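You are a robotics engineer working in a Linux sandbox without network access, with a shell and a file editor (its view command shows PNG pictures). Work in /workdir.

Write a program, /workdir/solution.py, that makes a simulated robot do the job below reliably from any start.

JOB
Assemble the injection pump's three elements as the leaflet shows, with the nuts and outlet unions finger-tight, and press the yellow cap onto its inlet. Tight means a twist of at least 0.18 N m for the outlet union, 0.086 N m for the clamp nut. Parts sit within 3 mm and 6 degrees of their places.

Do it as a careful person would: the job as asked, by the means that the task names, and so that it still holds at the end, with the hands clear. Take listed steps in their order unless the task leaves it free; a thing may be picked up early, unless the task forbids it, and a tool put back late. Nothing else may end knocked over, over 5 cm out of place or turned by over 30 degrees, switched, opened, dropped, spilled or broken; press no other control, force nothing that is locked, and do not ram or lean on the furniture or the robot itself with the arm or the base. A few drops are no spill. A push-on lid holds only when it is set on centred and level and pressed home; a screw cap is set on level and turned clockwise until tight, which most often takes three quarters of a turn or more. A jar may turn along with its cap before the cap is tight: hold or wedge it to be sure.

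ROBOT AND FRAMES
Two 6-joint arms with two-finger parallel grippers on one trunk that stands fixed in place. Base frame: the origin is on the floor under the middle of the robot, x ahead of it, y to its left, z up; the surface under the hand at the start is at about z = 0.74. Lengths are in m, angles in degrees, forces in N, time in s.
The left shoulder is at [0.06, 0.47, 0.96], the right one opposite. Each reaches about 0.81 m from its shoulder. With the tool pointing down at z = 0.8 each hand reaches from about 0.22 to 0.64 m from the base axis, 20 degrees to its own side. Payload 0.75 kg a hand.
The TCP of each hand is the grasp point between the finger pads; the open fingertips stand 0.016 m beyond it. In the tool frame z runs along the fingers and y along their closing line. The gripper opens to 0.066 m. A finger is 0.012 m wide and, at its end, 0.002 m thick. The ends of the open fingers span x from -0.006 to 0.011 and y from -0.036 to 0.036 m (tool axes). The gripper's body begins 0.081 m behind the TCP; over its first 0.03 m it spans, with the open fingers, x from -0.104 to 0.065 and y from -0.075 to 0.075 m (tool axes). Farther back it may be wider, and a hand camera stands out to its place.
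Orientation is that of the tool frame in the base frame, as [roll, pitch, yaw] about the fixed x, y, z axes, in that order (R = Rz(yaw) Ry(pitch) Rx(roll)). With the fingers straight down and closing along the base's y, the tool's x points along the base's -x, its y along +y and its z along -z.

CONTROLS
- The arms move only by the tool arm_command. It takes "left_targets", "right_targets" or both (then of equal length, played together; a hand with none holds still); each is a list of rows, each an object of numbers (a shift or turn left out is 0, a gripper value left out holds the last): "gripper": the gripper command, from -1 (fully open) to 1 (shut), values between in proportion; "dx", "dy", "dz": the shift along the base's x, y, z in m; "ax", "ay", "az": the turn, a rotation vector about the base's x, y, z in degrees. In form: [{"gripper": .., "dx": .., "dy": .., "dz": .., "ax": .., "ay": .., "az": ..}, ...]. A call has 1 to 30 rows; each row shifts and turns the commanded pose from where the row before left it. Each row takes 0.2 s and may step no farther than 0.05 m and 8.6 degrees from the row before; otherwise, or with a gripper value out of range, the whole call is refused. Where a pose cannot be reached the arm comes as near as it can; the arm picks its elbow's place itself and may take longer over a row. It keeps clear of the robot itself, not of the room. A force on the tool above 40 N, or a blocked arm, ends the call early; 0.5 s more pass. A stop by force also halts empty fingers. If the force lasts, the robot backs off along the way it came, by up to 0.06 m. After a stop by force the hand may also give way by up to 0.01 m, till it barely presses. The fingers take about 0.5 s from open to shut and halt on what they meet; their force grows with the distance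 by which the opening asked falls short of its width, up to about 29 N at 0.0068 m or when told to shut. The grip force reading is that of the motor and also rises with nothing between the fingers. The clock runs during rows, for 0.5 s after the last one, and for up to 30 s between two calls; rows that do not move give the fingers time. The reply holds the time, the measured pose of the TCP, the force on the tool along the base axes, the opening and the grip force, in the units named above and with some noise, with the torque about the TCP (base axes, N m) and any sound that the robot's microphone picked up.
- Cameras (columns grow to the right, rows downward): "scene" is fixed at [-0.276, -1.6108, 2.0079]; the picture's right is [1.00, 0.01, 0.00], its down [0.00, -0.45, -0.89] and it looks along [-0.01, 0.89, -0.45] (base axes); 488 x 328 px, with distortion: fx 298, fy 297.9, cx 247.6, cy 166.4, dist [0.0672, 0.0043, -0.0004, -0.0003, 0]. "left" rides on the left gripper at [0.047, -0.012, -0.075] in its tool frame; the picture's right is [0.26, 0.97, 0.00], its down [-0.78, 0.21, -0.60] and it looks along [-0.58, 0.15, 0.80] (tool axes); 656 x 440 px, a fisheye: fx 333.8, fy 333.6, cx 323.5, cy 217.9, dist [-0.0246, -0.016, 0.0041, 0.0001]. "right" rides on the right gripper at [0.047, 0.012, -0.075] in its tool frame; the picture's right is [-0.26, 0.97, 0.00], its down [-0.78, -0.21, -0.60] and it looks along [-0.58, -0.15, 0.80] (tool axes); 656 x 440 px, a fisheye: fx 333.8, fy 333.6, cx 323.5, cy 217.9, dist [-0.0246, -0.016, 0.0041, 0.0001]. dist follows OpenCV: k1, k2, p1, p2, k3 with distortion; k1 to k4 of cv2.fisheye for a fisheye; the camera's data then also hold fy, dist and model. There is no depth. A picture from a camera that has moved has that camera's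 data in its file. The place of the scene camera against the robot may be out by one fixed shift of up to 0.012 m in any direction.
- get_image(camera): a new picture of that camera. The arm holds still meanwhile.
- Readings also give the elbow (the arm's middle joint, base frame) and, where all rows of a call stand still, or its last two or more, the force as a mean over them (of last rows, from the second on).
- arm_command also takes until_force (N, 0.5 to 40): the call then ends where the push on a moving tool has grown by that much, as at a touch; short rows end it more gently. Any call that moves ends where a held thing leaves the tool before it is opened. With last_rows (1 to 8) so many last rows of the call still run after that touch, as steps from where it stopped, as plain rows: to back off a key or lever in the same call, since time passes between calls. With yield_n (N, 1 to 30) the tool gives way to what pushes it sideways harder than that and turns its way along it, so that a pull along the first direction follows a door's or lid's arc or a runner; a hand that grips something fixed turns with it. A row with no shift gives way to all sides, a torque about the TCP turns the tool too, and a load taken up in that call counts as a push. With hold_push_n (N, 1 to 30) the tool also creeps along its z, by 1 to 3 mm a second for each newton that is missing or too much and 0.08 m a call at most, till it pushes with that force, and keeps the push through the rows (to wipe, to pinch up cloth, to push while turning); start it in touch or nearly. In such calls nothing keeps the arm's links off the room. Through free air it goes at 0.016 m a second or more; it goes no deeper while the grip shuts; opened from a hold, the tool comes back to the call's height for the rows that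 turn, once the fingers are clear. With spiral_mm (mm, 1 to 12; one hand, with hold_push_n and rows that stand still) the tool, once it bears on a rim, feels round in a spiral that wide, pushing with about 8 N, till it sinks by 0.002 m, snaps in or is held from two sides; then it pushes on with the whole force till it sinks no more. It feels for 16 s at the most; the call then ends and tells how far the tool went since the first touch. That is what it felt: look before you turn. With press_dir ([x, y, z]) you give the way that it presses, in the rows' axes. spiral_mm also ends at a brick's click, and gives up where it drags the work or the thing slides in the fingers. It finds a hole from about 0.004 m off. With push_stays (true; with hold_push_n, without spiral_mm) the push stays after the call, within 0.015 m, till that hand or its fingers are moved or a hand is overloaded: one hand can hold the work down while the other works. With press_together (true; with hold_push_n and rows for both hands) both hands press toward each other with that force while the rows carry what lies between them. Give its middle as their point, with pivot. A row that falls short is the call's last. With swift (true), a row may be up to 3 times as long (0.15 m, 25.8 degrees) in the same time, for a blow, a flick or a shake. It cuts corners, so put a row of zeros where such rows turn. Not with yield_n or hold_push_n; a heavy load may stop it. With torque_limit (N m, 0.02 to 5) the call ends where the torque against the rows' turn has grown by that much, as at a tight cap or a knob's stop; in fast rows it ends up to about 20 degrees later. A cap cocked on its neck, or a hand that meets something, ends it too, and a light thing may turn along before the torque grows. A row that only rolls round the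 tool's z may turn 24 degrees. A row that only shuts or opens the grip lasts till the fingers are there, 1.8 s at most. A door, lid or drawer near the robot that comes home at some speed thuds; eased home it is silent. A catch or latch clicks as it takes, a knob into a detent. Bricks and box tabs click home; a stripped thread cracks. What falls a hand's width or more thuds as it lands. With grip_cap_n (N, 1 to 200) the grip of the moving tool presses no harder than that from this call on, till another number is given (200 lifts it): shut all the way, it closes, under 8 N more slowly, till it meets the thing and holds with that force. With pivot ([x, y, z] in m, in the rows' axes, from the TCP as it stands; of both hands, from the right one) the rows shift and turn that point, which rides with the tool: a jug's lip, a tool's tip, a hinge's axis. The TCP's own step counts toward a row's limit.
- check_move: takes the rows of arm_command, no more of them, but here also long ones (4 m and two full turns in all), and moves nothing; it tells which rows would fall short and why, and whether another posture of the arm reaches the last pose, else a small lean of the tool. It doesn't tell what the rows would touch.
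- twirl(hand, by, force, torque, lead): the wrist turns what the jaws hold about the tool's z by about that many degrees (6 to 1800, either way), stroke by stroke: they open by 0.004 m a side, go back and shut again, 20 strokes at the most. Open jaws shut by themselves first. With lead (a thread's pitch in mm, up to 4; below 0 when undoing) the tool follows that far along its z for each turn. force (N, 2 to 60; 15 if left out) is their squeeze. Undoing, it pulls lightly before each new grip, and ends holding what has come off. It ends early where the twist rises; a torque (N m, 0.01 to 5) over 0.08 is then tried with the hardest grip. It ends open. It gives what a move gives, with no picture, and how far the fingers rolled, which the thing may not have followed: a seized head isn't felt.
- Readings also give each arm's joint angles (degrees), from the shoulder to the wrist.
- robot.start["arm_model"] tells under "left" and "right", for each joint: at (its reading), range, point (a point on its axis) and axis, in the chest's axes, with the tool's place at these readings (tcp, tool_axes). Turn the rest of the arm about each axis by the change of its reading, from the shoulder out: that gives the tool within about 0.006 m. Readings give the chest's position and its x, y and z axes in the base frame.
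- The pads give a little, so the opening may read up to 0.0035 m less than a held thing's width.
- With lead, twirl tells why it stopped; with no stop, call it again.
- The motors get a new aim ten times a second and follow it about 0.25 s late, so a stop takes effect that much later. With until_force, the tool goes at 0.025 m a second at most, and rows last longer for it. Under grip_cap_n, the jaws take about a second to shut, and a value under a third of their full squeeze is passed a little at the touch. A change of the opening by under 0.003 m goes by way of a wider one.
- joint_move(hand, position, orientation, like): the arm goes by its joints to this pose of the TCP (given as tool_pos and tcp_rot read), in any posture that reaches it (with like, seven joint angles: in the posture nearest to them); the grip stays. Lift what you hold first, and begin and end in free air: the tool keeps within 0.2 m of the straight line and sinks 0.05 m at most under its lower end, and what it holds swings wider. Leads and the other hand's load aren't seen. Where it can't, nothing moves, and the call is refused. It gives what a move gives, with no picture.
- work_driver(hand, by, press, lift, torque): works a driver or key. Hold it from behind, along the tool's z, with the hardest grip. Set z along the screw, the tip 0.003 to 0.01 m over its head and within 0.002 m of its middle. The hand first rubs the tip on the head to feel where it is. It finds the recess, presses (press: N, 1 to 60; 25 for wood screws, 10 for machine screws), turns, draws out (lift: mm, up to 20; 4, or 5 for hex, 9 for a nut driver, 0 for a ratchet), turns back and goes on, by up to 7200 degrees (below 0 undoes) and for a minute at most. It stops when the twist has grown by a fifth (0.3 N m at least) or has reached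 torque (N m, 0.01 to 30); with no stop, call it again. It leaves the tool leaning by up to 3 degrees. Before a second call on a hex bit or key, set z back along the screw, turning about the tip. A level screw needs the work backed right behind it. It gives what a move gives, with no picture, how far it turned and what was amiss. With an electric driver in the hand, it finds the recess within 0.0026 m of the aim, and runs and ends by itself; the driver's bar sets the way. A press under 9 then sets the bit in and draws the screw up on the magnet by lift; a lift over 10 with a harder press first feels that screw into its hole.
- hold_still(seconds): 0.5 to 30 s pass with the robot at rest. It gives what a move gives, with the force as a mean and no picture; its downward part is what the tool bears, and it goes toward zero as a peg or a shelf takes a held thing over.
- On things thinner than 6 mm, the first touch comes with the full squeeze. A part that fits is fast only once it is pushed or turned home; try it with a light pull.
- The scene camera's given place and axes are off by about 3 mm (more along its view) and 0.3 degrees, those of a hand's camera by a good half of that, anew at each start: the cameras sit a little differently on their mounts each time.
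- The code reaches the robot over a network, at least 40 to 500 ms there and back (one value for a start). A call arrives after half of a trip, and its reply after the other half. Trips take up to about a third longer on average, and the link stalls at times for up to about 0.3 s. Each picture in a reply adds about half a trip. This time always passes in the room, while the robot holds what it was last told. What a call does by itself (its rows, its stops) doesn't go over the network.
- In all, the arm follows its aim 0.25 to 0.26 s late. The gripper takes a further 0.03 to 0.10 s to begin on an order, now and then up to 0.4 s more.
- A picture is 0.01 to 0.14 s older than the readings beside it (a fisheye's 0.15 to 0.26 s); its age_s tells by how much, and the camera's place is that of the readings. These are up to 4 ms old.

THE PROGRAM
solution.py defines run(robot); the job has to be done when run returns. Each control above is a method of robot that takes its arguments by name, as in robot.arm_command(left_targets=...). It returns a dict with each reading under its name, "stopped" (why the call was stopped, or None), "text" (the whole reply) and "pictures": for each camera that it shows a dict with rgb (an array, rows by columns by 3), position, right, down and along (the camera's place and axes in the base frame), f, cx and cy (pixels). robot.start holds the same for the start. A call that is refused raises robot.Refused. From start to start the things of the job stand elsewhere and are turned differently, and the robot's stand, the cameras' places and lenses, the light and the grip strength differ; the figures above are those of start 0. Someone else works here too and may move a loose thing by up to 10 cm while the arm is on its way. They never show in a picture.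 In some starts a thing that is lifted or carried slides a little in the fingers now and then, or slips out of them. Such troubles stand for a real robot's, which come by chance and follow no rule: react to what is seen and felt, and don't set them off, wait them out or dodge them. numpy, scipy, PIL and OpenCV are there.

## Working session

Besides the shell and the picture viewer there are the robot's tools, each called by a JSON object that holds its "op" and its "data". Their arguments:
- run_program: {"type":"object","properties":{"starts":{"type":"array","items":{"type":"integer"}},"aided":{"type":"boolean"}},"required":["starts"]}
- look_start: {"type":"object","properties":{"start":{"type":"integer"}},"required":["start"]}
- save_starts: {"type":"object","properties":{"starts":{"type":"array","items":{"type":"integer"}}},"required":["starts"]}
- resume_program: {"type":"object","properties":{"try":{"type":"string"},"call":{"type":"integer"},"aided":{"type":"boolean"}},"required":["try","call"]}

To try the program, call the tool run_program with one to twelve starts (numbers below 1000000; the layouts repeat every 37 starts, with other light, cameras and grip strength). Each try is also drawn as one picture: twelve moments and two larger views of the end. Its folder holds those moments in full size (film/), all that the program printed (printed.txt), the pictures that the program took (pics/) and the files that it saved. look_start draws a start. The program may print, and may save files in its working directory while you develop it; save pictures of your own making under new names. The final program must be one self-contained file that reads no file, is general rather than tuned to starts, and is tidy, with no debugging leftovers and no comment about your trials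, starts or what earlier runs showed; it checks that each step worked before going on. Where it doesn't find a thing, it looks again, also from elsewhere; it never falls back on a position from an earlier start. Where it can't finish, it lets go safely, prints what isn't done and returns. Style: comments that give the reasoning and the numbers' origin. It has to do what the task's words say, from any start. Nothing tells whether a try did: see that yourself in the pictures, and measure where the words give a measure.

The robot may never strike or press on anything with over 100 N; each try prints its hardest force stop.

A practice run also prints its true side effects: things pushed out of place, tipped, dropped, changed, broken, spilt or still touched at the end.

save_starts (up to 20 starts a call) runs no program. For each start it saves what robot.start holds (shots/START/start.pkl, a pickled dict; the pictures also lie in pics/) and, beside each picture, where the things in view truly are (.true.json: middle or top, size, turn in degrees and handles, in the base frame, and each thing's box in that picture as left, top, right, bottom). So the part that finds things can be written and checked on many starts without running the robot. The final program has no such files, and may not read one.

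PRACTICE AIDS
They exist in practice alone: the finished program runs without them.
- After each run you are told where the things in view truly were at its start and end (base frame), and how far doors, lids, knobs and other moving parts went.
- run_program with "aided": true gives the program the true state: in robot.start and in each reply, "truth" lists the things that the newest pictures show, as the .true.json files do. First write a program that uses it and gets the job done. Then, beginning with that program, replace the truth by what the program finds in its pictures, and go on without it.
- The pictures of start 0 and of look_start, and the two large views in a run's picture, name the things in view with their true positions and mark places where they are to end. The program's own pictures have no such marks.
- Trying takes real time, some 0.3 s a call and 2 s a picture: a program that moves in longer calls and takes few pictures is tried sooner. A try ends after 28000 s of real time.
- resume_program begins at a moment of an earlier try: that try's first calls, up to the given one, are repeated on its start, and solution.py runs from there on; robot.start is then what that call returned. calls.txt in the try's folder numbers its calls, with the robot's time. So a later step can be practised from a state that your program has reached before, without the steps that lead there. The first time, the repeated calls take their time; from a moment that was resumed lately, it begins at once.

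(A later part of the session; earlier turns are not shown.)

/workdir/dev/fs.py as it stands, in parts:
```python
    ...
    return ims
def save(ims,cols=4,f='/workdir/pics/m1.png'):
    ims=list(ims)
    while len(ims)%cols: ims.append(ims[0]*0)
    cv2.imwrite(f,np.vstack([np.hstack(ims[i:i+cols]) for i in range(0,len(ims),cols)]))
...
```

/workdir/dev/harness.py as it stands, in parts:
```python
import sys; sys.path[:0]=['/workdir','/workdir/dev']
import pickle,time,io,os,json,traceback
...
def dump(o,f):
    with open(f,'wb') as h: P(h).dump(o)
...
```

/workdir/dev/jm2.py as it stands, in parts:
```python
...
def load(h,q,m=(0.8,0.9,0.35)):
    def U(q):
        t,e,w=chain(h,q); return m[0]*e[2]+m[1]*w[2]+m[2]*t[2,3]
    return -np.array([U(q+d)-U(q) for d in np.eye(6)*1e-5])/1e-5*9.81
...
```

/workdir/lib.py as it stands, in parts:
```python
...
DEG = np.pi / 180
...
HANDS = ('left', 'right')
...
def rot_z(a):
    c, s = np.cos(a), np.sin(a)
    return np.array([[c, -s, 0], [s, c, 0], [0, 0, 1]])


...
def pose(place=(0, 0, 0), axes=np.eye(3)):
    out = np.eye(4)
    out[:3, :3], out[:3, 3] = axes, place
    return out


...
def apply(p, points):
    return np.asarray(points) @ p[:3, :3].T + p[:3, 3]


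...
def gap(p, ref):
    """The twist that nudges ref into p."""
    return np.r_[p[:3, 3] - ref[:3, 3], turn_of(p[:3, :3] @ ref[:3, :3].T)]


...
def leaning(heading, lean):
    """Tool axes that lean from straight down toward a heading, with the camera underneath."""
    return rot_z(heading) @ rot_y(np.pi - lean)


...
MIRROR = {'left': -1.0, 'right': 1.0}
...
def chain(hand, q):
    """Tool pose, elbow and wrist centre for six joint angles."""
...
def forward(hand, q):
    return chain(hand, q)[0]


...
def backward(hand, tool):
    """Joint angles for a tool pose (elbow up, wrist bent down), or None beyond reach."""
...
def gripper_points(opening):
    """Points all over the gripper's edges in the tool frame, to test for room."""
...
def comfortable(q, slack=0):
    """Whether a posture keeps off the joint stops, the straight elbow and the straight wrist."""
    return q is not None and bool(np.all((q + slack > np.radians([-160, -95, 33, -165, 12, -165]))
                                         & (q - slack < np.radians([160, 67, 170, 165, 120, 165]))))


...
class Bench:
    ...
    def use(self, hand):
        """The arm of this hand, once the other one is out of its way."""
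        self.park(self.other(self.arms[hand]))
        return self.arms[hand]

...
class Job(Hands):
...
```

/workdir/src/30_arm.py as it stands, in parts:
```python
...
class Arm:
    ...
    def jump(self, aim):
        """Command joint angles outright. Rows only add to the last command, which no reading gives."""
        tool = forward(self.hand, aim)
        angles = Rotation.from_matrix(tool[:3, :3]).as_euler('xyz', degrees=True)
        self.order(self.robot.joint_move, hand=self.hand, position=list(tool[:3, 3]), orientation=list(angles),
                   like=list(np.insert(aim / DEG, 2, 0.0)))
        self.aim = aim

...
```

```bash
cd /workdir; cat > dev/t61.py <<'E'
from harness import *
L=pickle.load(open('/workdir/runs/040_start16/log.pkl','rb'))
for n,name,k,r,t in L:
    if 296<=n<=345 and 'left_tool_pos' in r:
        print(n,name,[a for a in k if 'targets' in a] or k.get('hand'),np.array(r['left_joint angles']),np.array(r['left_tool_pos']),'|',np.array(r['right_joint angles']),np.array(r['right_tool_pos']),[(a,r[a]) for a in r if 'reach' in a])
E
cd dev && python3 t61.py | cut -c1-330; cd ..; grep -l "slipped out" runs/03[5-9]*/notes.txt runs/040*/notes.txt; grep -h "slipped out" runs/03[5-9]*/notes.txt runs/040*/notes.txt | grep TROUBLE | cut -c1-170
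```

```text
296 joint_move right [ 11.8 -25.1   0.  120.7   0.2  82.6  13.4] [0.29 0.42 1.03] | [20.6 24.9  0.  76.5 -0.9 72.1 16.7] [ 0.53 -0.3   0.95] []
298 arm_command ['right_targets'] [ 11.8 -25.3   0.  120.8   0.2  82.6  13.4] [0.29 0.42 1.03] | [ 54.7  36.9   0.   84.3 -17.5  36.4 107.5] [ 0.42 -0.03  0.83] []
299 joint_move right [ 11.8 -25.3   0.  120.8   0.2  82.6  13.4] [0.29 0.42 1.03] | [ 54.7  36.9   0.   84.3 -17.5  36.4 107.7] [ 0.42 -0.03  0.83] []
301 arm_command ['right_targets'] [ 11.8 -25.3   0.  120.8   0.3  82.6  13.4] [0.29 0.42 1.03] | [ 53.2  46.2   0.   79.8 -19.8  29.2 108.8] [ 0.44 -0.02  0.77] []
302 arm_command ['right_targets'] [ 11.8 -25.3   0.  120.8   0.3  82.6  13.4] [0.29 0.42 1.03] | [ 53.2  46.4   0.   79.7 -20.   28.6 108.8] [ 0.44 -0.02  0.77] []
303 arm_command ['right_targets'] [ 11.8 -25.3   0.  120.8   0.3  82.6  13.4] [0.29 0.42 1.03] | [ 53.   46.3   0.   79.7 -19.3  29.1 107.5] [ 0.44 -0.02  0.77] []
304 joint_move right [ 11.8 -25.3   0.  120.8   0.3  82.6  13.4] [0.29 0.42 1.03] | [ 53.   46.3   0.   79.7 -19.2  29.2 107.5] [ 0.44 -0.02  0.77] []
305 arm_command ['right_targets'] [ 11.8 -25.3   0.  120.8   0.3  82.6  13.4] [0.29 0.42 1.03] | [ 52.9  46.3   0.   79.7 -19.1  29.1 107.5] [ 0.44 -0.02  0.77] []
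306 arm_command ['right_targets'] [ 11.8 -25.3   0.  120.8   0.3  82.6  13.4] [0.29 0.42 1.03] | [ 53.   42.2   0.   79.5 -16.7  33.5 104.8] [ 0.44 -0.02  0.81] []
307 joint_move right [ 11.8 -25.3   0.  120.8   0.3  82.6  13.4] [0.29 0.42 1.03] | [ 53.   42.2   0.   79.5 -16.8  33.1 104.9] [ 0.44 -0.02  0.81] []
309 arm_command ['right_targets'] [ 11.8 -25.3   0.  120.8   0.2  82.7  13.4] [0.29 0.42 1.03] | [57.3 48.   0.  60.8 -4.8 57.4 -8.2] [0.39 0.02 0.83] []
310 arm_command ['right_targets'] [ 11.8 -25.3   0.  120.8   0.2  82.7  13.4] [0.29 0.42 1.03] | [ 60.7  57.5   0.   46.    3.8  76.2 -93.7] [0.33 0.04 0.8 ] []
311 joint_move right [ 11.8 -25.3   0.  120.8   0.2  82.7  13.4] [0.29 0.42 1.03] | [ 60.7  57.6   0.   45.6   3.8  76.7 -93.7] [0.33 0.04 0.8 ] []
313 arm_command ['right_targets'] [ 11.8 -25.3   0.  120.8   0.2  82.7  13.4] [0.29 0.42 1.03] | [ 60.9  61.    0.   44.1   3.3  76.  -93.8] [0.33 0.04 0.78] []
314 arm_command ['right_targets'] [ 11.8 -25.3   0.  120.8   0.2  82.7  13.4] [0.29 0.42 1.03] | [ 60.9  61.2   0.   43.8   3.4  75.6 -93.6] [0.33 0.04 0.78] []
315 joint_move right [ 11.8 -25.3   0.  120.8   0.2  82.7  13.4] [0.29 0.42 1.03] | [ 60.9  61.2   0.   43.5   3.4  76.  -93.5] [0.33 0.04 0.78] []
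316 arm_command ['right_targets'] [ 11.8 -25.3   0.  120.8   0.2  82.7  13.4] [0.29 0.42 1.03] | [ 60.9  61.2   0.   43.4   3.4  75.8 -93.5] [0.33 0.04 0.78] []
317 arm_command ['right_targets'] [ 11.8 -25.3   0.  120.8   0.2  82.7  13.4] [0.29 0.42 1.03] | [ 60.6  58.    0.   37.4   3.3  85.2 -93.5] [0.34 0.04 0.84] []
318 arm_command ['right_targets'] [ 11.8 -25.3   0.  120.8   0.2  82.7  13.4] [0.29 0.42 1.03] | [ 11.6 -24.6   0.  119.9   0.8  83.3   7.3] [ 0.29 -0.42  1.03] []
319 arm_command ['left_targets'] [55.3 25.   0.  76.4  0.1 76.9 56.5] [0.33 0.07 0.95] | [ 11.6 -24.7   0.  120.    0.9  83.3   7.3] [ 0.29 -0.42  1.03] []
320 joint_move left [55.3 25.1  0.  76.3  0.1 76.9 56.5] [0.33 0.07 0.95] | [ 11.6 -24.7   0.  120.    0.9  83.3   7.3] [ 0.29 -0.42  1.03] []
322 arm_command ['left_targets'] [37.9 12.4  0.  95.5  0.2 70.5 39.5] [0.39 0.21 0.95] | [ 11.6 -24.7   0.  120.1   0.9  83.2   7.3] [ 0.29 -0.42  1.03] []
323 joint_move left [37.9 12.4  0.  95.5  0.2 70.4 39.5] [0.39 0.21 0.95] | [ 11.6 -24.7   0.  120.1   0.9  83.2   7.3] [ 0.29 -0.42  1.03] []
325 arm_command ['left_targets'] [ 11.8 -24.5   0.  120.1   0.3  82.7  13.5] [0.29 0.42 1.03] | [ 11.6 -24.8   0.  120.1   0.9  83.2   7.3] [ 0.29 -0.42  1.03] []
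326 arm_command ['right_targets'] [ 11.8 -24.7   0.  120.2   0.1  82.8  13.4] [0.29 0.42 1.03] | [55.  24.7  0.  76.8  0.9 76.8 50.7] [ 0.33 -0.08  0.95] []
327 joint_move right [ 11.8 -24.7   0.  120.3   0.1  82.8  13.4] [0.29 0.42 1.03] | [55.  24.9  0.  76.3  0.8 77.  50.7] [ 0.33 -0.07  0.95] []
329 arm_command ['right_targets'] [ 11.8 -24.8   0.  120.3   0.1  82.8  13.4] [0.29 0.42 1.03] | [37.8 12.4  0.  95.3  0.9 70.7 33.5] [ 0.39 -0.21  0.95] []
330 joint_move right [ 11.8 -24.8   0.  120.3   0.1  82.8  13.4] [0.29 0.42 1.03] | [37.8 12.3  0.  95.4  1.  70.5 33.3] [ 0.39 -0.21  0.95] []
332 arm_command ['right_targets'] [ 11.9 -24.9   0.  120.4   0.   82.8  13.4] [0.29 0.42 1.03] | [ 11.7 -24.5   0.  119.9   0.9  82.9   7.4] [ 0.29 -0.42  1.03] []
333 arm_command ['left_targets'] [ 70.   25.1   0.  110.5 -58.5  36.2 -77.6] [0.31 0.07 0.83] | [ 11.7 -24.6   0.  120.1   0.9  83.    7.4] [ 0.29 -0.42  1.03] []
334 arm_command ['left_targets'] [ 72.3  27.3   0.  110.1 -60.9  34.2 -81.4] [0.3  0.06 0.82] | [ 11.7 -24.6   0.  120.1   0.9  83.    7.4] [ 0.29 -0.42  1.03] [('left hand out of reach, approached as far as the arm can', "row 2 (row 2: the arm would meet the robot's body; short by 0.011 m and 4.0 degrees)")]
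335 joint_move left [ 72.3  27.3   0.  110.  -61.   34.2 -81.5] [0.3  0.06 0.82] | [ 11.7 -24.6   0.  120.1   0.9  83.    7.4] [ 0.29 -0.42  1.03] []
337 arm_command ['left_targets'] [ 72.2  27.3   0.  110.  -61.4  34.2 -81.2] [0.3  0.06 0.82] | [ 11.7 -24.6   0.  120.1   0.9  83.    7.4] [ 0.29 -0.42  1.03] [('left hand out of reach, approached as far as the arm can', "row 3 (row 3: the arm would meet the robot's body; short by 0.003 m and 0.0 degrees)")]
338 joint_move left [ 72.2  27.3   0.  110.  -61.2  34.2 -81.5] [0.3  0.06 0.82] | [ 11.7 -24.6   0.  120.1   0.9  83.    7.4] [ 0.29 -0.42  1.03] []
339 arm_command ['left_targets'] [ 72.2  27.3   0.  110.  -61.2  34.2 -81.4] [0.3  0.06 0.82] | [ 11.7 -24.7   0.  120.1   0.9  83.1   7.4] [ 0.29 -0.42  1.03] [('left hand out of reach, approached as far as the arm can', "row 1 (row 1: the arm would meet the robot's body; short by 0.033 m and 2.0 degrees)")]
341 arm_command ['left_targets'] [ 72.2  27.3   0.  110.  -61.2  34.2 -81.4] [0.3  0.06 0.82] | [ 11.7 -24.7   0.  120.2   0.9  83.1   7.4] [ 0.29 -0.42  1.03] []
342 arm_command ['left_targets'] [ 72.2  27.3   0.  109.8 -61.5  34.2 -81.2] [0.3  0.05 0.82] | [ 11.7 -24.7   0.  120.2   0.9  83.1   7.4] [ 0.29 -0.42  1.03] [('left hand out of reach, approached as far as the arm can', "row 1 (row 1: the arm would meet the robot's body; short by 0.021 m and 2.0 degrees)")]
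343 joint_move left [ 72.2  27.3   0.  109.8 -61.1  34.3 -81.6] [0.3  0.06 0.82] | [ 11.7 -24.7   0.  120.2   0.9  83.1   7.4] [ 0.29 -0.42  1.03] []
344 arm_command ['left_targets'] [ 72.2  27.3   0.  109.8 -61.7  34.1 -81. ] [0.3  0.05 0.82] | [ 11.7 -24.7   0.  120.2   0.9  83.1   7.4] [ 0.29 -0.42  1.03] [('left hand out of reach, approached as far as the arm can', "row 1 (row 1: the arm would meet the robot's body; short by 0.005 m and 1.0 degrees)")]
345 joint_move left [ 72.2  27.3   0.  109.8 -61.7  34.2 -81. ] [0.3  0.05 0.82] | [ 11.7 -24.7   0.  120.2   0.9  83.1   7.4] [ 0.29 -0.42  1.03] []
runs/040_start13/notes.txt
runs/040_start16/notes.txt
runs/040_start38/notes.txt
runs/040_start40/notes.txt
256 TROUBLE lib.Trouble: the barrel slipped out ['mount', 'attempt', 'bring', 'fetch', 'glide', 'follow', 'follow', 'play', 'order', 'check_hold']
81 TROUBLE lib.Trouble: the barrel slipped out ['mount', 'attempt', 'bring', 'fetch', 'glide', 'follow', 'follow', 'play', 'order', 'check_hold']
105 TROUBLE lib.Trouble: the barrel slipped out ['mount', 'attempt', 'bring', 'fetch', 'glide', 'follow', 'follow', 'play', 'order', 'check_hold']
254 TROUBLE lib.Trouble: the barrel slipped out ['mount', 'attempt', 'insert', 'insert', 'carry', 'travel', 'follow', 'follow', 'play', 'order', 'check_hold']
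256 TROUBLE lib.Trouble: the outlet union slipped out ['mount', 'attempt', 'bring', 'fetch', 'glide', 'follow', 'follow', 'play', 'order', 'check_hold']
84 TROUBLE lib.Trouble: the barrel slipped out ['mount', 'attempt', 'bring', 'fetch', 'glide', 'follow', 'follow', 'play', 'order', 'check_hold']
```

View /workdir/start0/pics/000_scene.png

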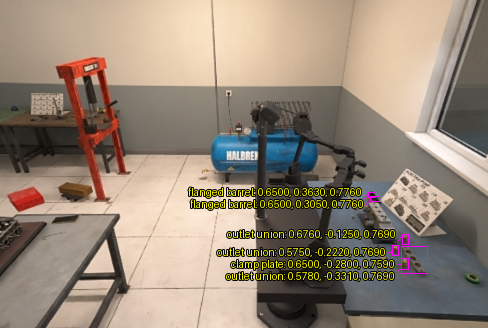

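```bash
cd /workdir; cp solution.py old/sol_drop040.py; cat > solution.py <<'E'
import sys; sys.path[:0]=['/workdir','/workdir/dev']
from harness import *
def run(robot):
    n=int(os.getcwd().split('start')[-1]); rs=np.random.RandomState(n); hand=HANDS[n%2]; side=-MIRROR[hand]
    B=Job(robot); arm=B.use(hand); arm.jump(backward(hand,pose([0.45,0.15*side,1.0],leaning(0,20*DEG)))); here=forward(hand,arm.aim); out=[]
    t0=time.time()
    while time.time()-t0<150:
        tool=pose([rs.uniform(0.24,0.42),side*rs.uniform(-0.2,0.5),rs.uniform(0.75,0.9)],leaning(rs.uniform(-100,100)*DEG,rs.uniform(0,65)*DEG)@rot_z(rs.uniform(-100,100)*DEG))
        q=backward(hand,tool)
        if not comfortable(q): continue
        w=chain(hand,q)[2]
        if w[0]>0.3: continue
        st=gap(tool,here)*np.repeat([1,1/DEG],3)
        try: r=robot.check_move(**{hand+'_targets':[dict(zip(('dx','dy','dz','ax','ay','az'),map(float,st)))]})
        except robot.Refused as e: r={'text':'REF '+str(e)}
        out.append((hand,tool,q,r['text']))
    pickle.dump(out,open('probe.pkl','wb')); print(len(out)); [print(o[3][:400]) for o in out[:4]]
E
```

```text
(no output)
```

{"op": "run_program", "data": {"starts": [0,1], "aided": true}}

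```text
start 0: the program ran to its end; ended at 125 s after 356 calls; force stops 0; side effects: none; picture: runs/041_start0/film.png
truly, at the start (base frame, m): flanged barrel middle [0.65, 0.363, 0.776], turned -90.0 degrees; valve seat middle [0.453, 0.29, 0.751], turned -72.0 degrees; delivery valve middle [0.495, 0.353, 0.759], turned -90.0 degrees; delivery spring middle [0.498, -0.182, 0.755], turned -103.0 degrees; flanged barrel middle [0.65, 0.305, 0.776], turned -90.0 degrees; valve seat middle [0.529, 0.255, 0.751], turned -97.0 degrees; delivery valve middle [0.495, 0.295, 0.759], turned -90.0 degrees; delivery spring middle [0.495, -0.239, 0.755], turned -89.0 degrees; flanged barrel middle [0.65, 0.247, 0.776], turned -90.0 degrees; valve seat middle [0.443, 0.117, 0.751], turned -79.0 degrees; delivery valve middle [0.495, 0.237, 0.759], turned -90.0 degrees; delivery spring middle [0.503, -0.289, 0.755], turned -84.0 degrees; clamp plate middle [0.65, -0.28, 0.759], turned -90.0 degrees; outlet union middle [0.676, -0.125, 0.769], turned -80.0 degrees; outlet union middle [0.575, -0.222, 0.769], turned -90.0 degrees; outlet union middle [0.578, -0.331, 0.769], turned -101.0 degrees
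truly, at the end (base frame, m): flanged barrel middle [0.65, 0.363, 0.776], turned -90.0 degrees; valve seat middle [0.453, 0.29, 0.751], turned -72.0 degrees; delivery valve middle [0.495, 0.353, 0.759], turned -90.0 degrees; delivery spring middle [0.498, -0.182, 0.755], turned -103.0 degrees; flanged barrel middle [0.65, 0.305, 0.776], turned -90.0 degrees; valve seat middle [0.529, 0.255, 0.751], turned -97.0 degrees; delivery valve middle [0.495, 0.295, 0.759], turned -90.0 degrees; delivery spring middle [0.495, -0.239, 0.755], turned -89.0 degrees; flanged barrel middle [0.65, 0.247, 0.776], turned -90.0 degrees; valve seat middle [0.443, 0.117, 0.751], turned -79.0 degrees; delivery valve middle [0.495, 0.237, 0.759], turned -90.0 degrees; delivery spring middle [0.503, -0.289, 0.755], turned -84.0 degrees; clamp plate middle [0.65, -0.28, 0.759], turned -90.0 degrees; outlet union middle [0.676, -0.125, 0.769], turned -80.0 degrees; outlet union middle [0.575, -0.222, 0.769], turned -90.0 degrees; outlet union middle [0.578, -0.331, 0.769], turned -101.0 degrees
353
every row is in reach
left hand would fall short: row 1 (row 1: the arm can't take that pose from this posture; short by 0.063 m and 8.0 degrees; another posture of the arm reaches the last pose)
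every row is in reach
every row is in reach

start 1: the program ran to its end; ended at 110 s after 411 calls; force stops 0; side effects: none; picture: runs/041_start1/film.png
truly, at the start (base frame, m): flanged barrel middle [0.65, 0.363, 0.776], turned -90.0 degrees; valve seat middle [0.551, 0.361, 0.751], turned -93.0 degrees; delivery valve middle [0.495, 0.353, 0.759], turned -90.0 degrees; delivery spring middle [0.488, -0.183, 0.755], turned -84.0 degrees; flanged barrel middle [0.65, 0.305, 0.776], turned -90.0 degrees; valve seat middle [0.443, 0.211, 0.751], turned -110.0 degrees; delivery valve middle [0.495, 0.295, 0.759], turned -90.0 degrees; delivery spring middle [0.503, -0.245, 0.755], turned -83.0 degrees; flanged barrel middle [0.65, 0.247, 0.776], turned -90.0 degrees; valve seat middle [0.564, 0.237, 0.751], turned -118.0 degrees; delivery valve middle [0.495, 0.237, 0.759], turned -90.0 degrees; delivery spring middle [0.491, -0.3, 0.755], turned -83.0 degrees; clamp plate middle [0.65, -0.28, 0.759], turned -90.0 degrees; outlet union middle [0.582, -0.195, 0.769], turned -71.0 degrees; outlet union middle [0.594, -0.276, 0.769], turned -83.0 degrees; outlet union middle [0.569, -0.329, 0.769], turned -93.0 degrees
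truly, at the end (base frame, m): flanged barrel middle [0.65, 0.363, 0.776], turned -90.0 degrees; valve seat middle [0.551, 0.361, 0.751], turned -93.0 degrees; delivery valve middle [0.495, 0.353, 0.759], turned -90.0 degrees; delivery spring middle [0.488, -0.183, 0.755], turned -84.0 degrees; flanged barrel middle [0.65, 0.305, 0.776], turned -90.0 degrees; valve seat middle [0.443, 0.211, 0.751], turned -110.0 degrees; delivery valve middle [0.495, 0.295, 0.759], turned -90.0 degrees; delivery spring middle [0.503, -0.245, 0.755], turned -83.0 degrees; flanged barrel middle [0.65, 0.247, 0.776], turned -90.0 degrees; valve seat middle [0.564, 0.237, 0.751], turned -118.0 degrees; delivery valve middle [0.495, 0.237, 0.759], turned -90.0 degrees; delivery spring middle [0.491, -0.3, 0.755], turned -83.0 degrees; clamp plate middle [0.65, -0.28, 0.759], turned -90.0 degrees; outlet union middle [0.582, -0.195, 0.769], turned -71.0 degrees; outlet union middle [0.594, -0.276, 0.769], turned -83.0 degrees; outlet union middle [0.569, -0.329, 0.769], turned -93.0 degrees
408
every row is in reach
every row is in reach
every row is in reach
every row is in reach
```

```bash
cd /workdir; cat > dev/t62.py <<'E'
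from harness import *
import re
D=sum([pickle.load(open('/workdir/runs/041_start%d/probe.pkl'%k,'rb')) for k in (0,1)],[])
print(collections.Counter(re.sub(r'[\d.]+','#',d[3])[:150] for d in D).most_common(12))
rows=[]
for h,tool,q,t in D:
    w=chain(h,q)[2]; s=-MIRROR[h]
    kind='B' if 'body' in t else '.' if 'every row' in t else 'x'
    g=apply(tool,gripper_points(0.04))
    rows.append((kind,w[0],w[1]*s,w[2],np.hypot(*w[:2]),np.hypot(*g[:,:2].T).min(),g[:,0].min(),tool[0,3],tool[1,3]*s,tool[2,3],t))
for r in sorted([r for r in rows if r[0]=='B'],key=lambda r:-r[4])[:30]: print(r[0],np.round(r[1:10],3)*1000,r[10][60:170])
print('ok nearest')
for r in sorted([r for r in rows if r[0]=='.'],key=lambda r:r[4])[:12]: print(r[0],np.round(r[1:10],3)*1000)
import matplotlib; matplotlib.use('Agg'); import matplotlib.pyplot as plt
for k,c in (('.','g'),('x','y'),('B','r')):
    a=np.array([r[1:4] for r in rows if r[0]==k])
    if len(a): plt.scatter(a[:,1],a[:,0],c=c,s=8)
plt.grid(); plt.savefig('/workdir/pics/m1.png')
E
cd dev; python3 t62.py 2>&1 | cut -c1-250
```

```text
[('every row is in reach', 559), ('right hand would fall short: row # (row #: joint # at its end (# is at the shoulder); short by # m and # degrees; another posture of the arm reaches t', 52), ('left hand would fall short: row # (row #: joint # at it
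B [168. 601. 918. 624. 500. 145. 248. 464. 797.] t the robot's body; short by 0.024 m and 3.0 degrees; no clear posture reaches the last pose from here; it doe
B [113. 475. 859. 488. 345.  79. 263. 388. 759.]  the robot's body; short by 0.084 m and 26.0 degrees; no clear posture reaches the last pose from here)
B [193. 383. 956. 429. 390. 160. 263. 420. 773.] t the robot's body; short by 0.011 m and 1.0 degrees; no clear posture reaches the last pose from here; it doe
B [147. 390. 882. 416. 375. 131. 320. 386. 783.]  the robot's body; short by 0.02 m and 3.0 degrees; no clear posture reaches the last pose from here; it does 
B [143. 346. 916. 374. 247. 105. 245. 297. 751.]  the robot's body; short by 0.074 m and 23.0 degrees; no clear posture reaches the last pose from here)
B [237. 280. 951. 367. 283. 172. 245. 245. 755.]  the robot's body; short by 0.006 m and 0.0 degrees; no clear posture reaches the last pose from here; it does
B [250. 268. 953. 367. 301. 173. 250. 277. 753.] t the robot's body; short by 0.009 m and 2.0 degrees; no clear posture reaches the last pose from here; it doe
B [111. 337. 909. 354. 247.  89. 266. 326. 783.] t the robot's body; short by 0.063 m and 19.0 degrees; no clear posture reaches the last pose from here)
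B [122. 322. 868. 344. 310. 107. 290. 352. 765.] t the robot's body; short by 0.035 m and 5.0 degrees; no clear posture reaches the last pose from here; it doe
B [216. 262. 935. 340. 207. 165. 263. 161. 770.] t the robot's body; short by 0.018 m and 6.0 degrees; no clear posture reaches the last pose from here; it doe
B [173. 288. 875. 336. 305. 155. 338. 271. 763.]  the robot's body; short by 0.003 m and 1.0 degrees; another posture of the arm reaches the last pose)
B [218. 240. 949. 324. 260. 160. 254. 244. 753.]  the robot's body; short by 0.018 m and 4.0 degrees; no clear posture reaches the last pose from here; it does
B [164. 269. 885. 315. 267. 141. 305. 223. 751.] t the robot's body; short by 0.009 m and 2.0 degrees; another posture of the arm reaches the last pose)
B [158. 269. 869. 312. 280. 145. 338. 278. 783.] t the robot's body; short by 0.011 m and 2.0 degrees; another posture of the arm reaches the last pose)
B [116. 286. 912. 309. 249.  98. 287. 331. 819.]  the robot's body; short by 0.025 m and 7.0 degrees; no clear posture reaches the last pose from here; it does
B [131. 277. 962. 306. 181.  98. 259. 179. 844.]  the robot's body; short by 0.008 m and 3.0 degrees; no clear posture reaches the last pose from here; it does
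B [187. 240. 971. 305. 244. 155. 255. 220. 784.]  the robot's body; short by 0.005 m and 1.0 degrees; no clear posture reaches the last pose from here; it does
B [153. 254. 885. 297. 275. 132. 273. 352. 759.]  the robot's body; short by 0.02 m and 2.0 degrees; no clear posture reaches the last pose from here; it does 
B [158. 246. 923. 292. 197. 133. 263. 168. 771.]  the robot's body; short by 0.042 m and 11.0 degrees; no clear posture reaches the last pose from here; it doe
B [129. 258. 953. 289. 210. 107. 275. 199. 830.]  the robot's body; short by 0.011 m and 3.0 degrees; no clear posture reaches the last pose from here; it does
B [184. 202. 962. 273. 219. 155. 285. 154. 797.]  the robot's body; short by 0.004 m and 1.0 degrees; no clear posture reaches the last pose from here; it does
B [133. 236. 937. 271. 179. 109. 290. 207. 818.]  the robot's body; short by 0.018 m and 7.0 degrees; no clear posture reaches the last pose from here; it does
B [ 82. 240. 926. 253. 174.  65. 257. 240. 829.]  the robot's body; short by 0.039 m and 12.0 degrees; no clear posture reaches the last pose from here; it doe
B [103. 228. 929. 250. 199.  81. 245. 189. 794.] t the robot's body; short by 0.044 m and 6.0 degrees; no clear posture reaches the last pose from here; it doe
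B [131. 208. 923. 245. 136.  97. 268. 153. 789.]  the robot's body; short by 0.043 m and 17.0 degrees; no clear posture reaches the last pose from here)
B [121. 198. 909. 232. 198.  97. 246. 197. 754.]  the robot's body; short by 0.058 m and 6.0 degrees; no clear posture reaches the last pose from here)
B [ 99. 203. 850. 226.  98.  65. 245.  98. 763.]  the robot's body; short by 0.087 m and 30.0 degrees; no clear posture reaches the last pose from here)
B [175. 136. 890. 222. 127. 126. 313.  31. 790.]  the robot's body; short by 0.011 m and 5.0 degrees; no clear posture reaches the last pose from here; it does
B [168. 138. 949. 218. 197. 137. 245. 262. 812.]  the robot's body; short by 0.018 m and 4.0 degrees; no clear posture reaches the last pose from here; it does
B [166. 135. 926. 214.  96.  83. 264.  22. 795.]  the robot's body; short by 0.022 m and 10.0 degrees; no clear posture reaches the last pose from here; it doe
ok nearest
. [108. -19. 963. 110.  92.  91. 270. -62. 854.]
. [ 111.   11. 1017.  111.   90.   90.  242.   92.  891.]
. [123.  18. 911. 124. 110. 109. 294.  72. 823.]
. [108.  70. 975. 129. 110.  94. 279. 100. 877.]
. [ 117.  -74.  975.  139.  119.  104.  294. -100.  885.]
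. [139. -21. 933. 141. 122. 121. 312.  22. 843.]
. [ 140.  -28. 1004.  143.  121.  119.  254.   60.  865.]
. [ 127.   66. 1006.  143.  101.   90.  254.   12.  861.]
. [149. -29. 994. 152. 131. 127. 264.   9. 835.]
. [ 154.  -32. 1013.  158.  134.  132.  259.   44.  861.]
. [134. -85. 896. 159. 141. 120. 314. -76. 810.]
. [159.  10. 992. 159. 131. 129. 259.  72. 831.]
Traceback (most recent call last):
  File "/workdir/dev/t62.py", line 14, in <module>
    import matplotlib; matplotlib.use('Agg'); import matplotlib.pyplot as plt
    ^^^^^^^^^^^^^^^^^
ModuleNotFoundError: No module named 'matplotlib'
```

```bash
cd /workdir; cat dev/mock.py; cat dev/fs.py; cat dev/t58.py
```

```text
# kinematic dry run of the job's logic on stored layouts
import sys; sys.path[:0]=['/workdir','/workdir/dev']
from harness import *
import harness,glob
class Robot:
    class Refused(Exception): pass
    def __init__(s,n):
        s.start=pickle.load(open(f'/workdir/shots/{n}/start.pkl','rb')); s.r=dict(s.start); s.cmd={h:forward(h,read_joints(s.start,h)) for h in HANDS}; s.kind=None; s.calls=0; s.least=1
    def go(s,h):
        q=backward(h,s.cmd[h]); assert q is not None,'unreachable'
        a=s.job.arms[h]; sag,band=a.statics(q); q=q+sag-a.trim; q=np.clip(a.q,q-band,q+band); T=forward(h,q); s.r=dict(s.r,stopped=None)
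        s.r.update({h+'_tool_pos':list(T[:3,3]),h+'_tcp_rot':list(Rotation.from_matrix(T[:3,:3]).as_euler('xyz',degrees=True)),h+'_joint angles':list(np.insert(q/DEG,2,0))}); return s.r
    def joint_move(s,hand,position,orientation,like):
        s.calls+=1; s.cmd[hand]=pose(position,Rotation.from_euler('xyz',orientation,degrees=True).as_matrix()); return s.go(hand)
    def arm_command(s,**k):
        s.calls+=1; h=[x for x in HANDS if x+'_targets' in k][0]; assert 0<len(k[h+'_targets'])<=30
        for r in k[h+'_targets']:
            d=np.array([r[x] for x in 'dx dy dz ax ay az'.split()]); assert np.linalg.norm(d[:3])<0.05*(3 if k.get('swift') else 1) and np.linalg.norm(d[3:])<8.6*(3 if k.get('swift') else 1),d
            s.cmd[h]=nudge(s.cmd[h],d*np.repeat([1,DEG],3))
        w=(1-r['gripper'])/2*FULL_OPENING
        s.r[h+'_grip_width']=w if w>1e-4 else s.width+np.random.uniform(-1,0.5)*MM
        r=s.go(h); r['heard']='snap' if 'hold_push_n' in k else ''; return r
class FakeFit:
    def __init__(s,views,prisms,start,*a,**k): s.pose=start; s.match=0.7; s.count=200
    def sure(s,*a): return True
lib.Fit=FakeFit
class FakeView:
    picture=None; camera=np.eye(4)
    def __init__(s,*a): pass
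    def cover(s,*a): pass
lib.View=FakeView
def look(self): self.rest(); return FakeView()
Arm.look=look
_fetch=Hands.fetch
def fetch(self,plan):
    plan.arm.robot.width=plan.width; print(' %s%s:%.1f/%.0f'%(plan.arm.hand[0],plan.part.kind.name.split()[-1][:3],plan.merit,np.degrees(np.arctan2(-plan.grip[2,0],-plan.grip[2,2]))),end=''); return _fetch(self,plan)
Hands.fetch=fetch
def layout(n):
    th={}
    if n<10:
        for t in pickle.load(open(f'/workdir/dev/sv{n}.pkl','rb'))[2]: th[t['name'],tuple(t['centre'])]=t
    else:
        for f in glob.glob(f'/workdir/shots/{n}/pics/*.true.json'):
            J=json.load(open(f))
            for t in (J if isinstance(J,list) else J['things']): th[t['name'],tuple(t['centre'])]=t
    return list(th.values())
def make(n):
    R=Robot(n); B=R.job=Job(R); rs=np.random.RandomState(n); sh=np.r_[rs.uniform(-10,10,2)*MM,0]
    B.calibration.pump=pose(TRUE_PUMP+sh)
    for t in layout(n):
        K=[k for k in KINDS if k.name.split()[-1]==t['name'].split()[-1]]
        if K:
            K=K[0]; p=Part(K,pose(np.r_[t['centre'][:2],t['foot_top_z'][0]]+sh,rot_z((t['yaw']+90)*DEG))); B.loose.append(p)
            B.layout.append(Part(K,p.pose))
    return R,B
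if __name__=='__main__':
  for n in map(int,sys.argv[1:]):
    harness.OUT[0]=open('/tmp/mock%d.txt'%n,'w'); R,B=make(n); t=time.time(); print('\n#',n,[(k.name,c) for k,c in B.missing().items()],end='')
    B.hunt=lambda *a:None
    for place in PLACES:
        if any(p.kind is place.kind for p in B.loose):
            try: B.mount(place); print(' |',end='')
            except Trouble as e: print('FAIL',e)
    print(' calls',R.calls,'%.0fs'%(time.time()-t))
# helpers for search tests on stored hunts
from harness import *
import harness
from dbg import overlay
class Z: start=pickle.load(open('/workdir/shots/0/start.pkl','rb'))
def hunt_views(run,a,b): return [loadview(run,n) for n in viewlist(run) if a<n<=b]
def bench(run,ck):
    n,B=undump(f'/workdir/runs/{run}/ck_{ck}.pkl',None); hasattr(B,'first_views') and refresh(B); return B
def to_base(B,p): return apply(B.pump,np.array(p)-TRUE_PUMP)
def crops(V,spot,count=8,half=60,k=2.5,bodies=()):
    vs=sorted((v for v in V if v.shows(v.project(spot[None]))[0]),key=lambda v:np.linalg.norm(v.camera[:3,3]-spot))[:count]; ims=[]
    for v in vs:
        c=v.project(spot[None])[0].astype(int); im=cv2.copyMakeBorder(v.rgb,half,half,half,half,cv2.BORDER_CONSTANT)[c[1]:c[1]+2*half,c[0]:c[0]+2*half]
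        im=cv2.resize(np.ascontiguousarray(im[:,:,::-1]),None,fx=k,fy=k,interpolation=cv2.INTER_CUBIC)
        for pr,T in bodies:
            for p in (edge_rows(v,pr,T)[1]-c+half+0.5)*k-0.5: cv2.circle(im,tuple(np.rint(p).astype(int)),1,(0,0,255),-1)
        im=np.ascontiguousarray(im[::-1,::-1]); cv2.putText(im,'%d %.0f'%(v.n,1000*np.linalg.norm(v.camera[:3,3]-spot)),(3,14),0,0.5,(0,255,255),1); ims.append(im)
    return ims
def save(ims,cols=4,f='/workdir/pics/m1.png'):
    ims=list(ims)
    while len(ims)%cols: ims.append(ims[0]*0)
    cv2.imwrite(f,np.vstack([np.hstack(ims[i:i+cols]) for i in range(0,len(ims),cols)]))
def truths(V,name):
    T={}
    for v in V:
        for t in v.truth or []:
            if name in t['name']: T[tuple(t['centre'])]=t
    return list(T.values())
from fs import *
import re
def cases():
    for run in sorted(glob.glob('/workdir/runs/'+sys.argv[1])):
        run=os.path.basename(run); seen=set()
        for l in open(f'/workdir/runs/{run}/notes.txt'):
            m=re.match(r'(\d+) TROUBLE lib.Trouble: (practice drop|the jaws did not|.*no longer)',l)
            if m: yield run,int(m[1])
import glob
part=int(sys.argv[2])
for k,(run,c) in enumerate(cases()):
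    if k%2!=part: continue
    B=bench(run,'trouble%d'%c); N=viewlist(run)
    for a in B.arms.values(): a.held=None
    if not hasattr(B,'layout'):
        S=bench(run,'survey'); B.layout=[Part(p.kind,p.pose) for p in S.loose]
    first=[loadview(run,n) for n in N if n<70]; 
    F=[]
    for v in first:
        a=B.arms[v.hand]; v.mount=a.mount; v.camera=a.tool_at(v.q,a.errors)@a.mount
        if v.tool[2,3]<0.975 and np.arccos(-v.tool[2,2])<25*DEG: F.append(v)
    B.first_views=F
    V=[]
    for n in N:
        if n>c:
            v=loadview(run,n)
            if v.held is None and abs(v.tool[2,3]-0.95)<0.012 and v.width>0.06: V.append(v)
            elif V: break
            if len(V)==24: break
    print('###',run,c,len(F),len(V),{k.name:c for k,c in B.missing().items()},flush=True)
    for cnt,least in ((4,0.6),(12,0.55),(24,0.42)):
        if B.missing() and len(V)>=min(cnt,20): print(' stage',cnt); harness._search(B,V[:cnt],least)
```

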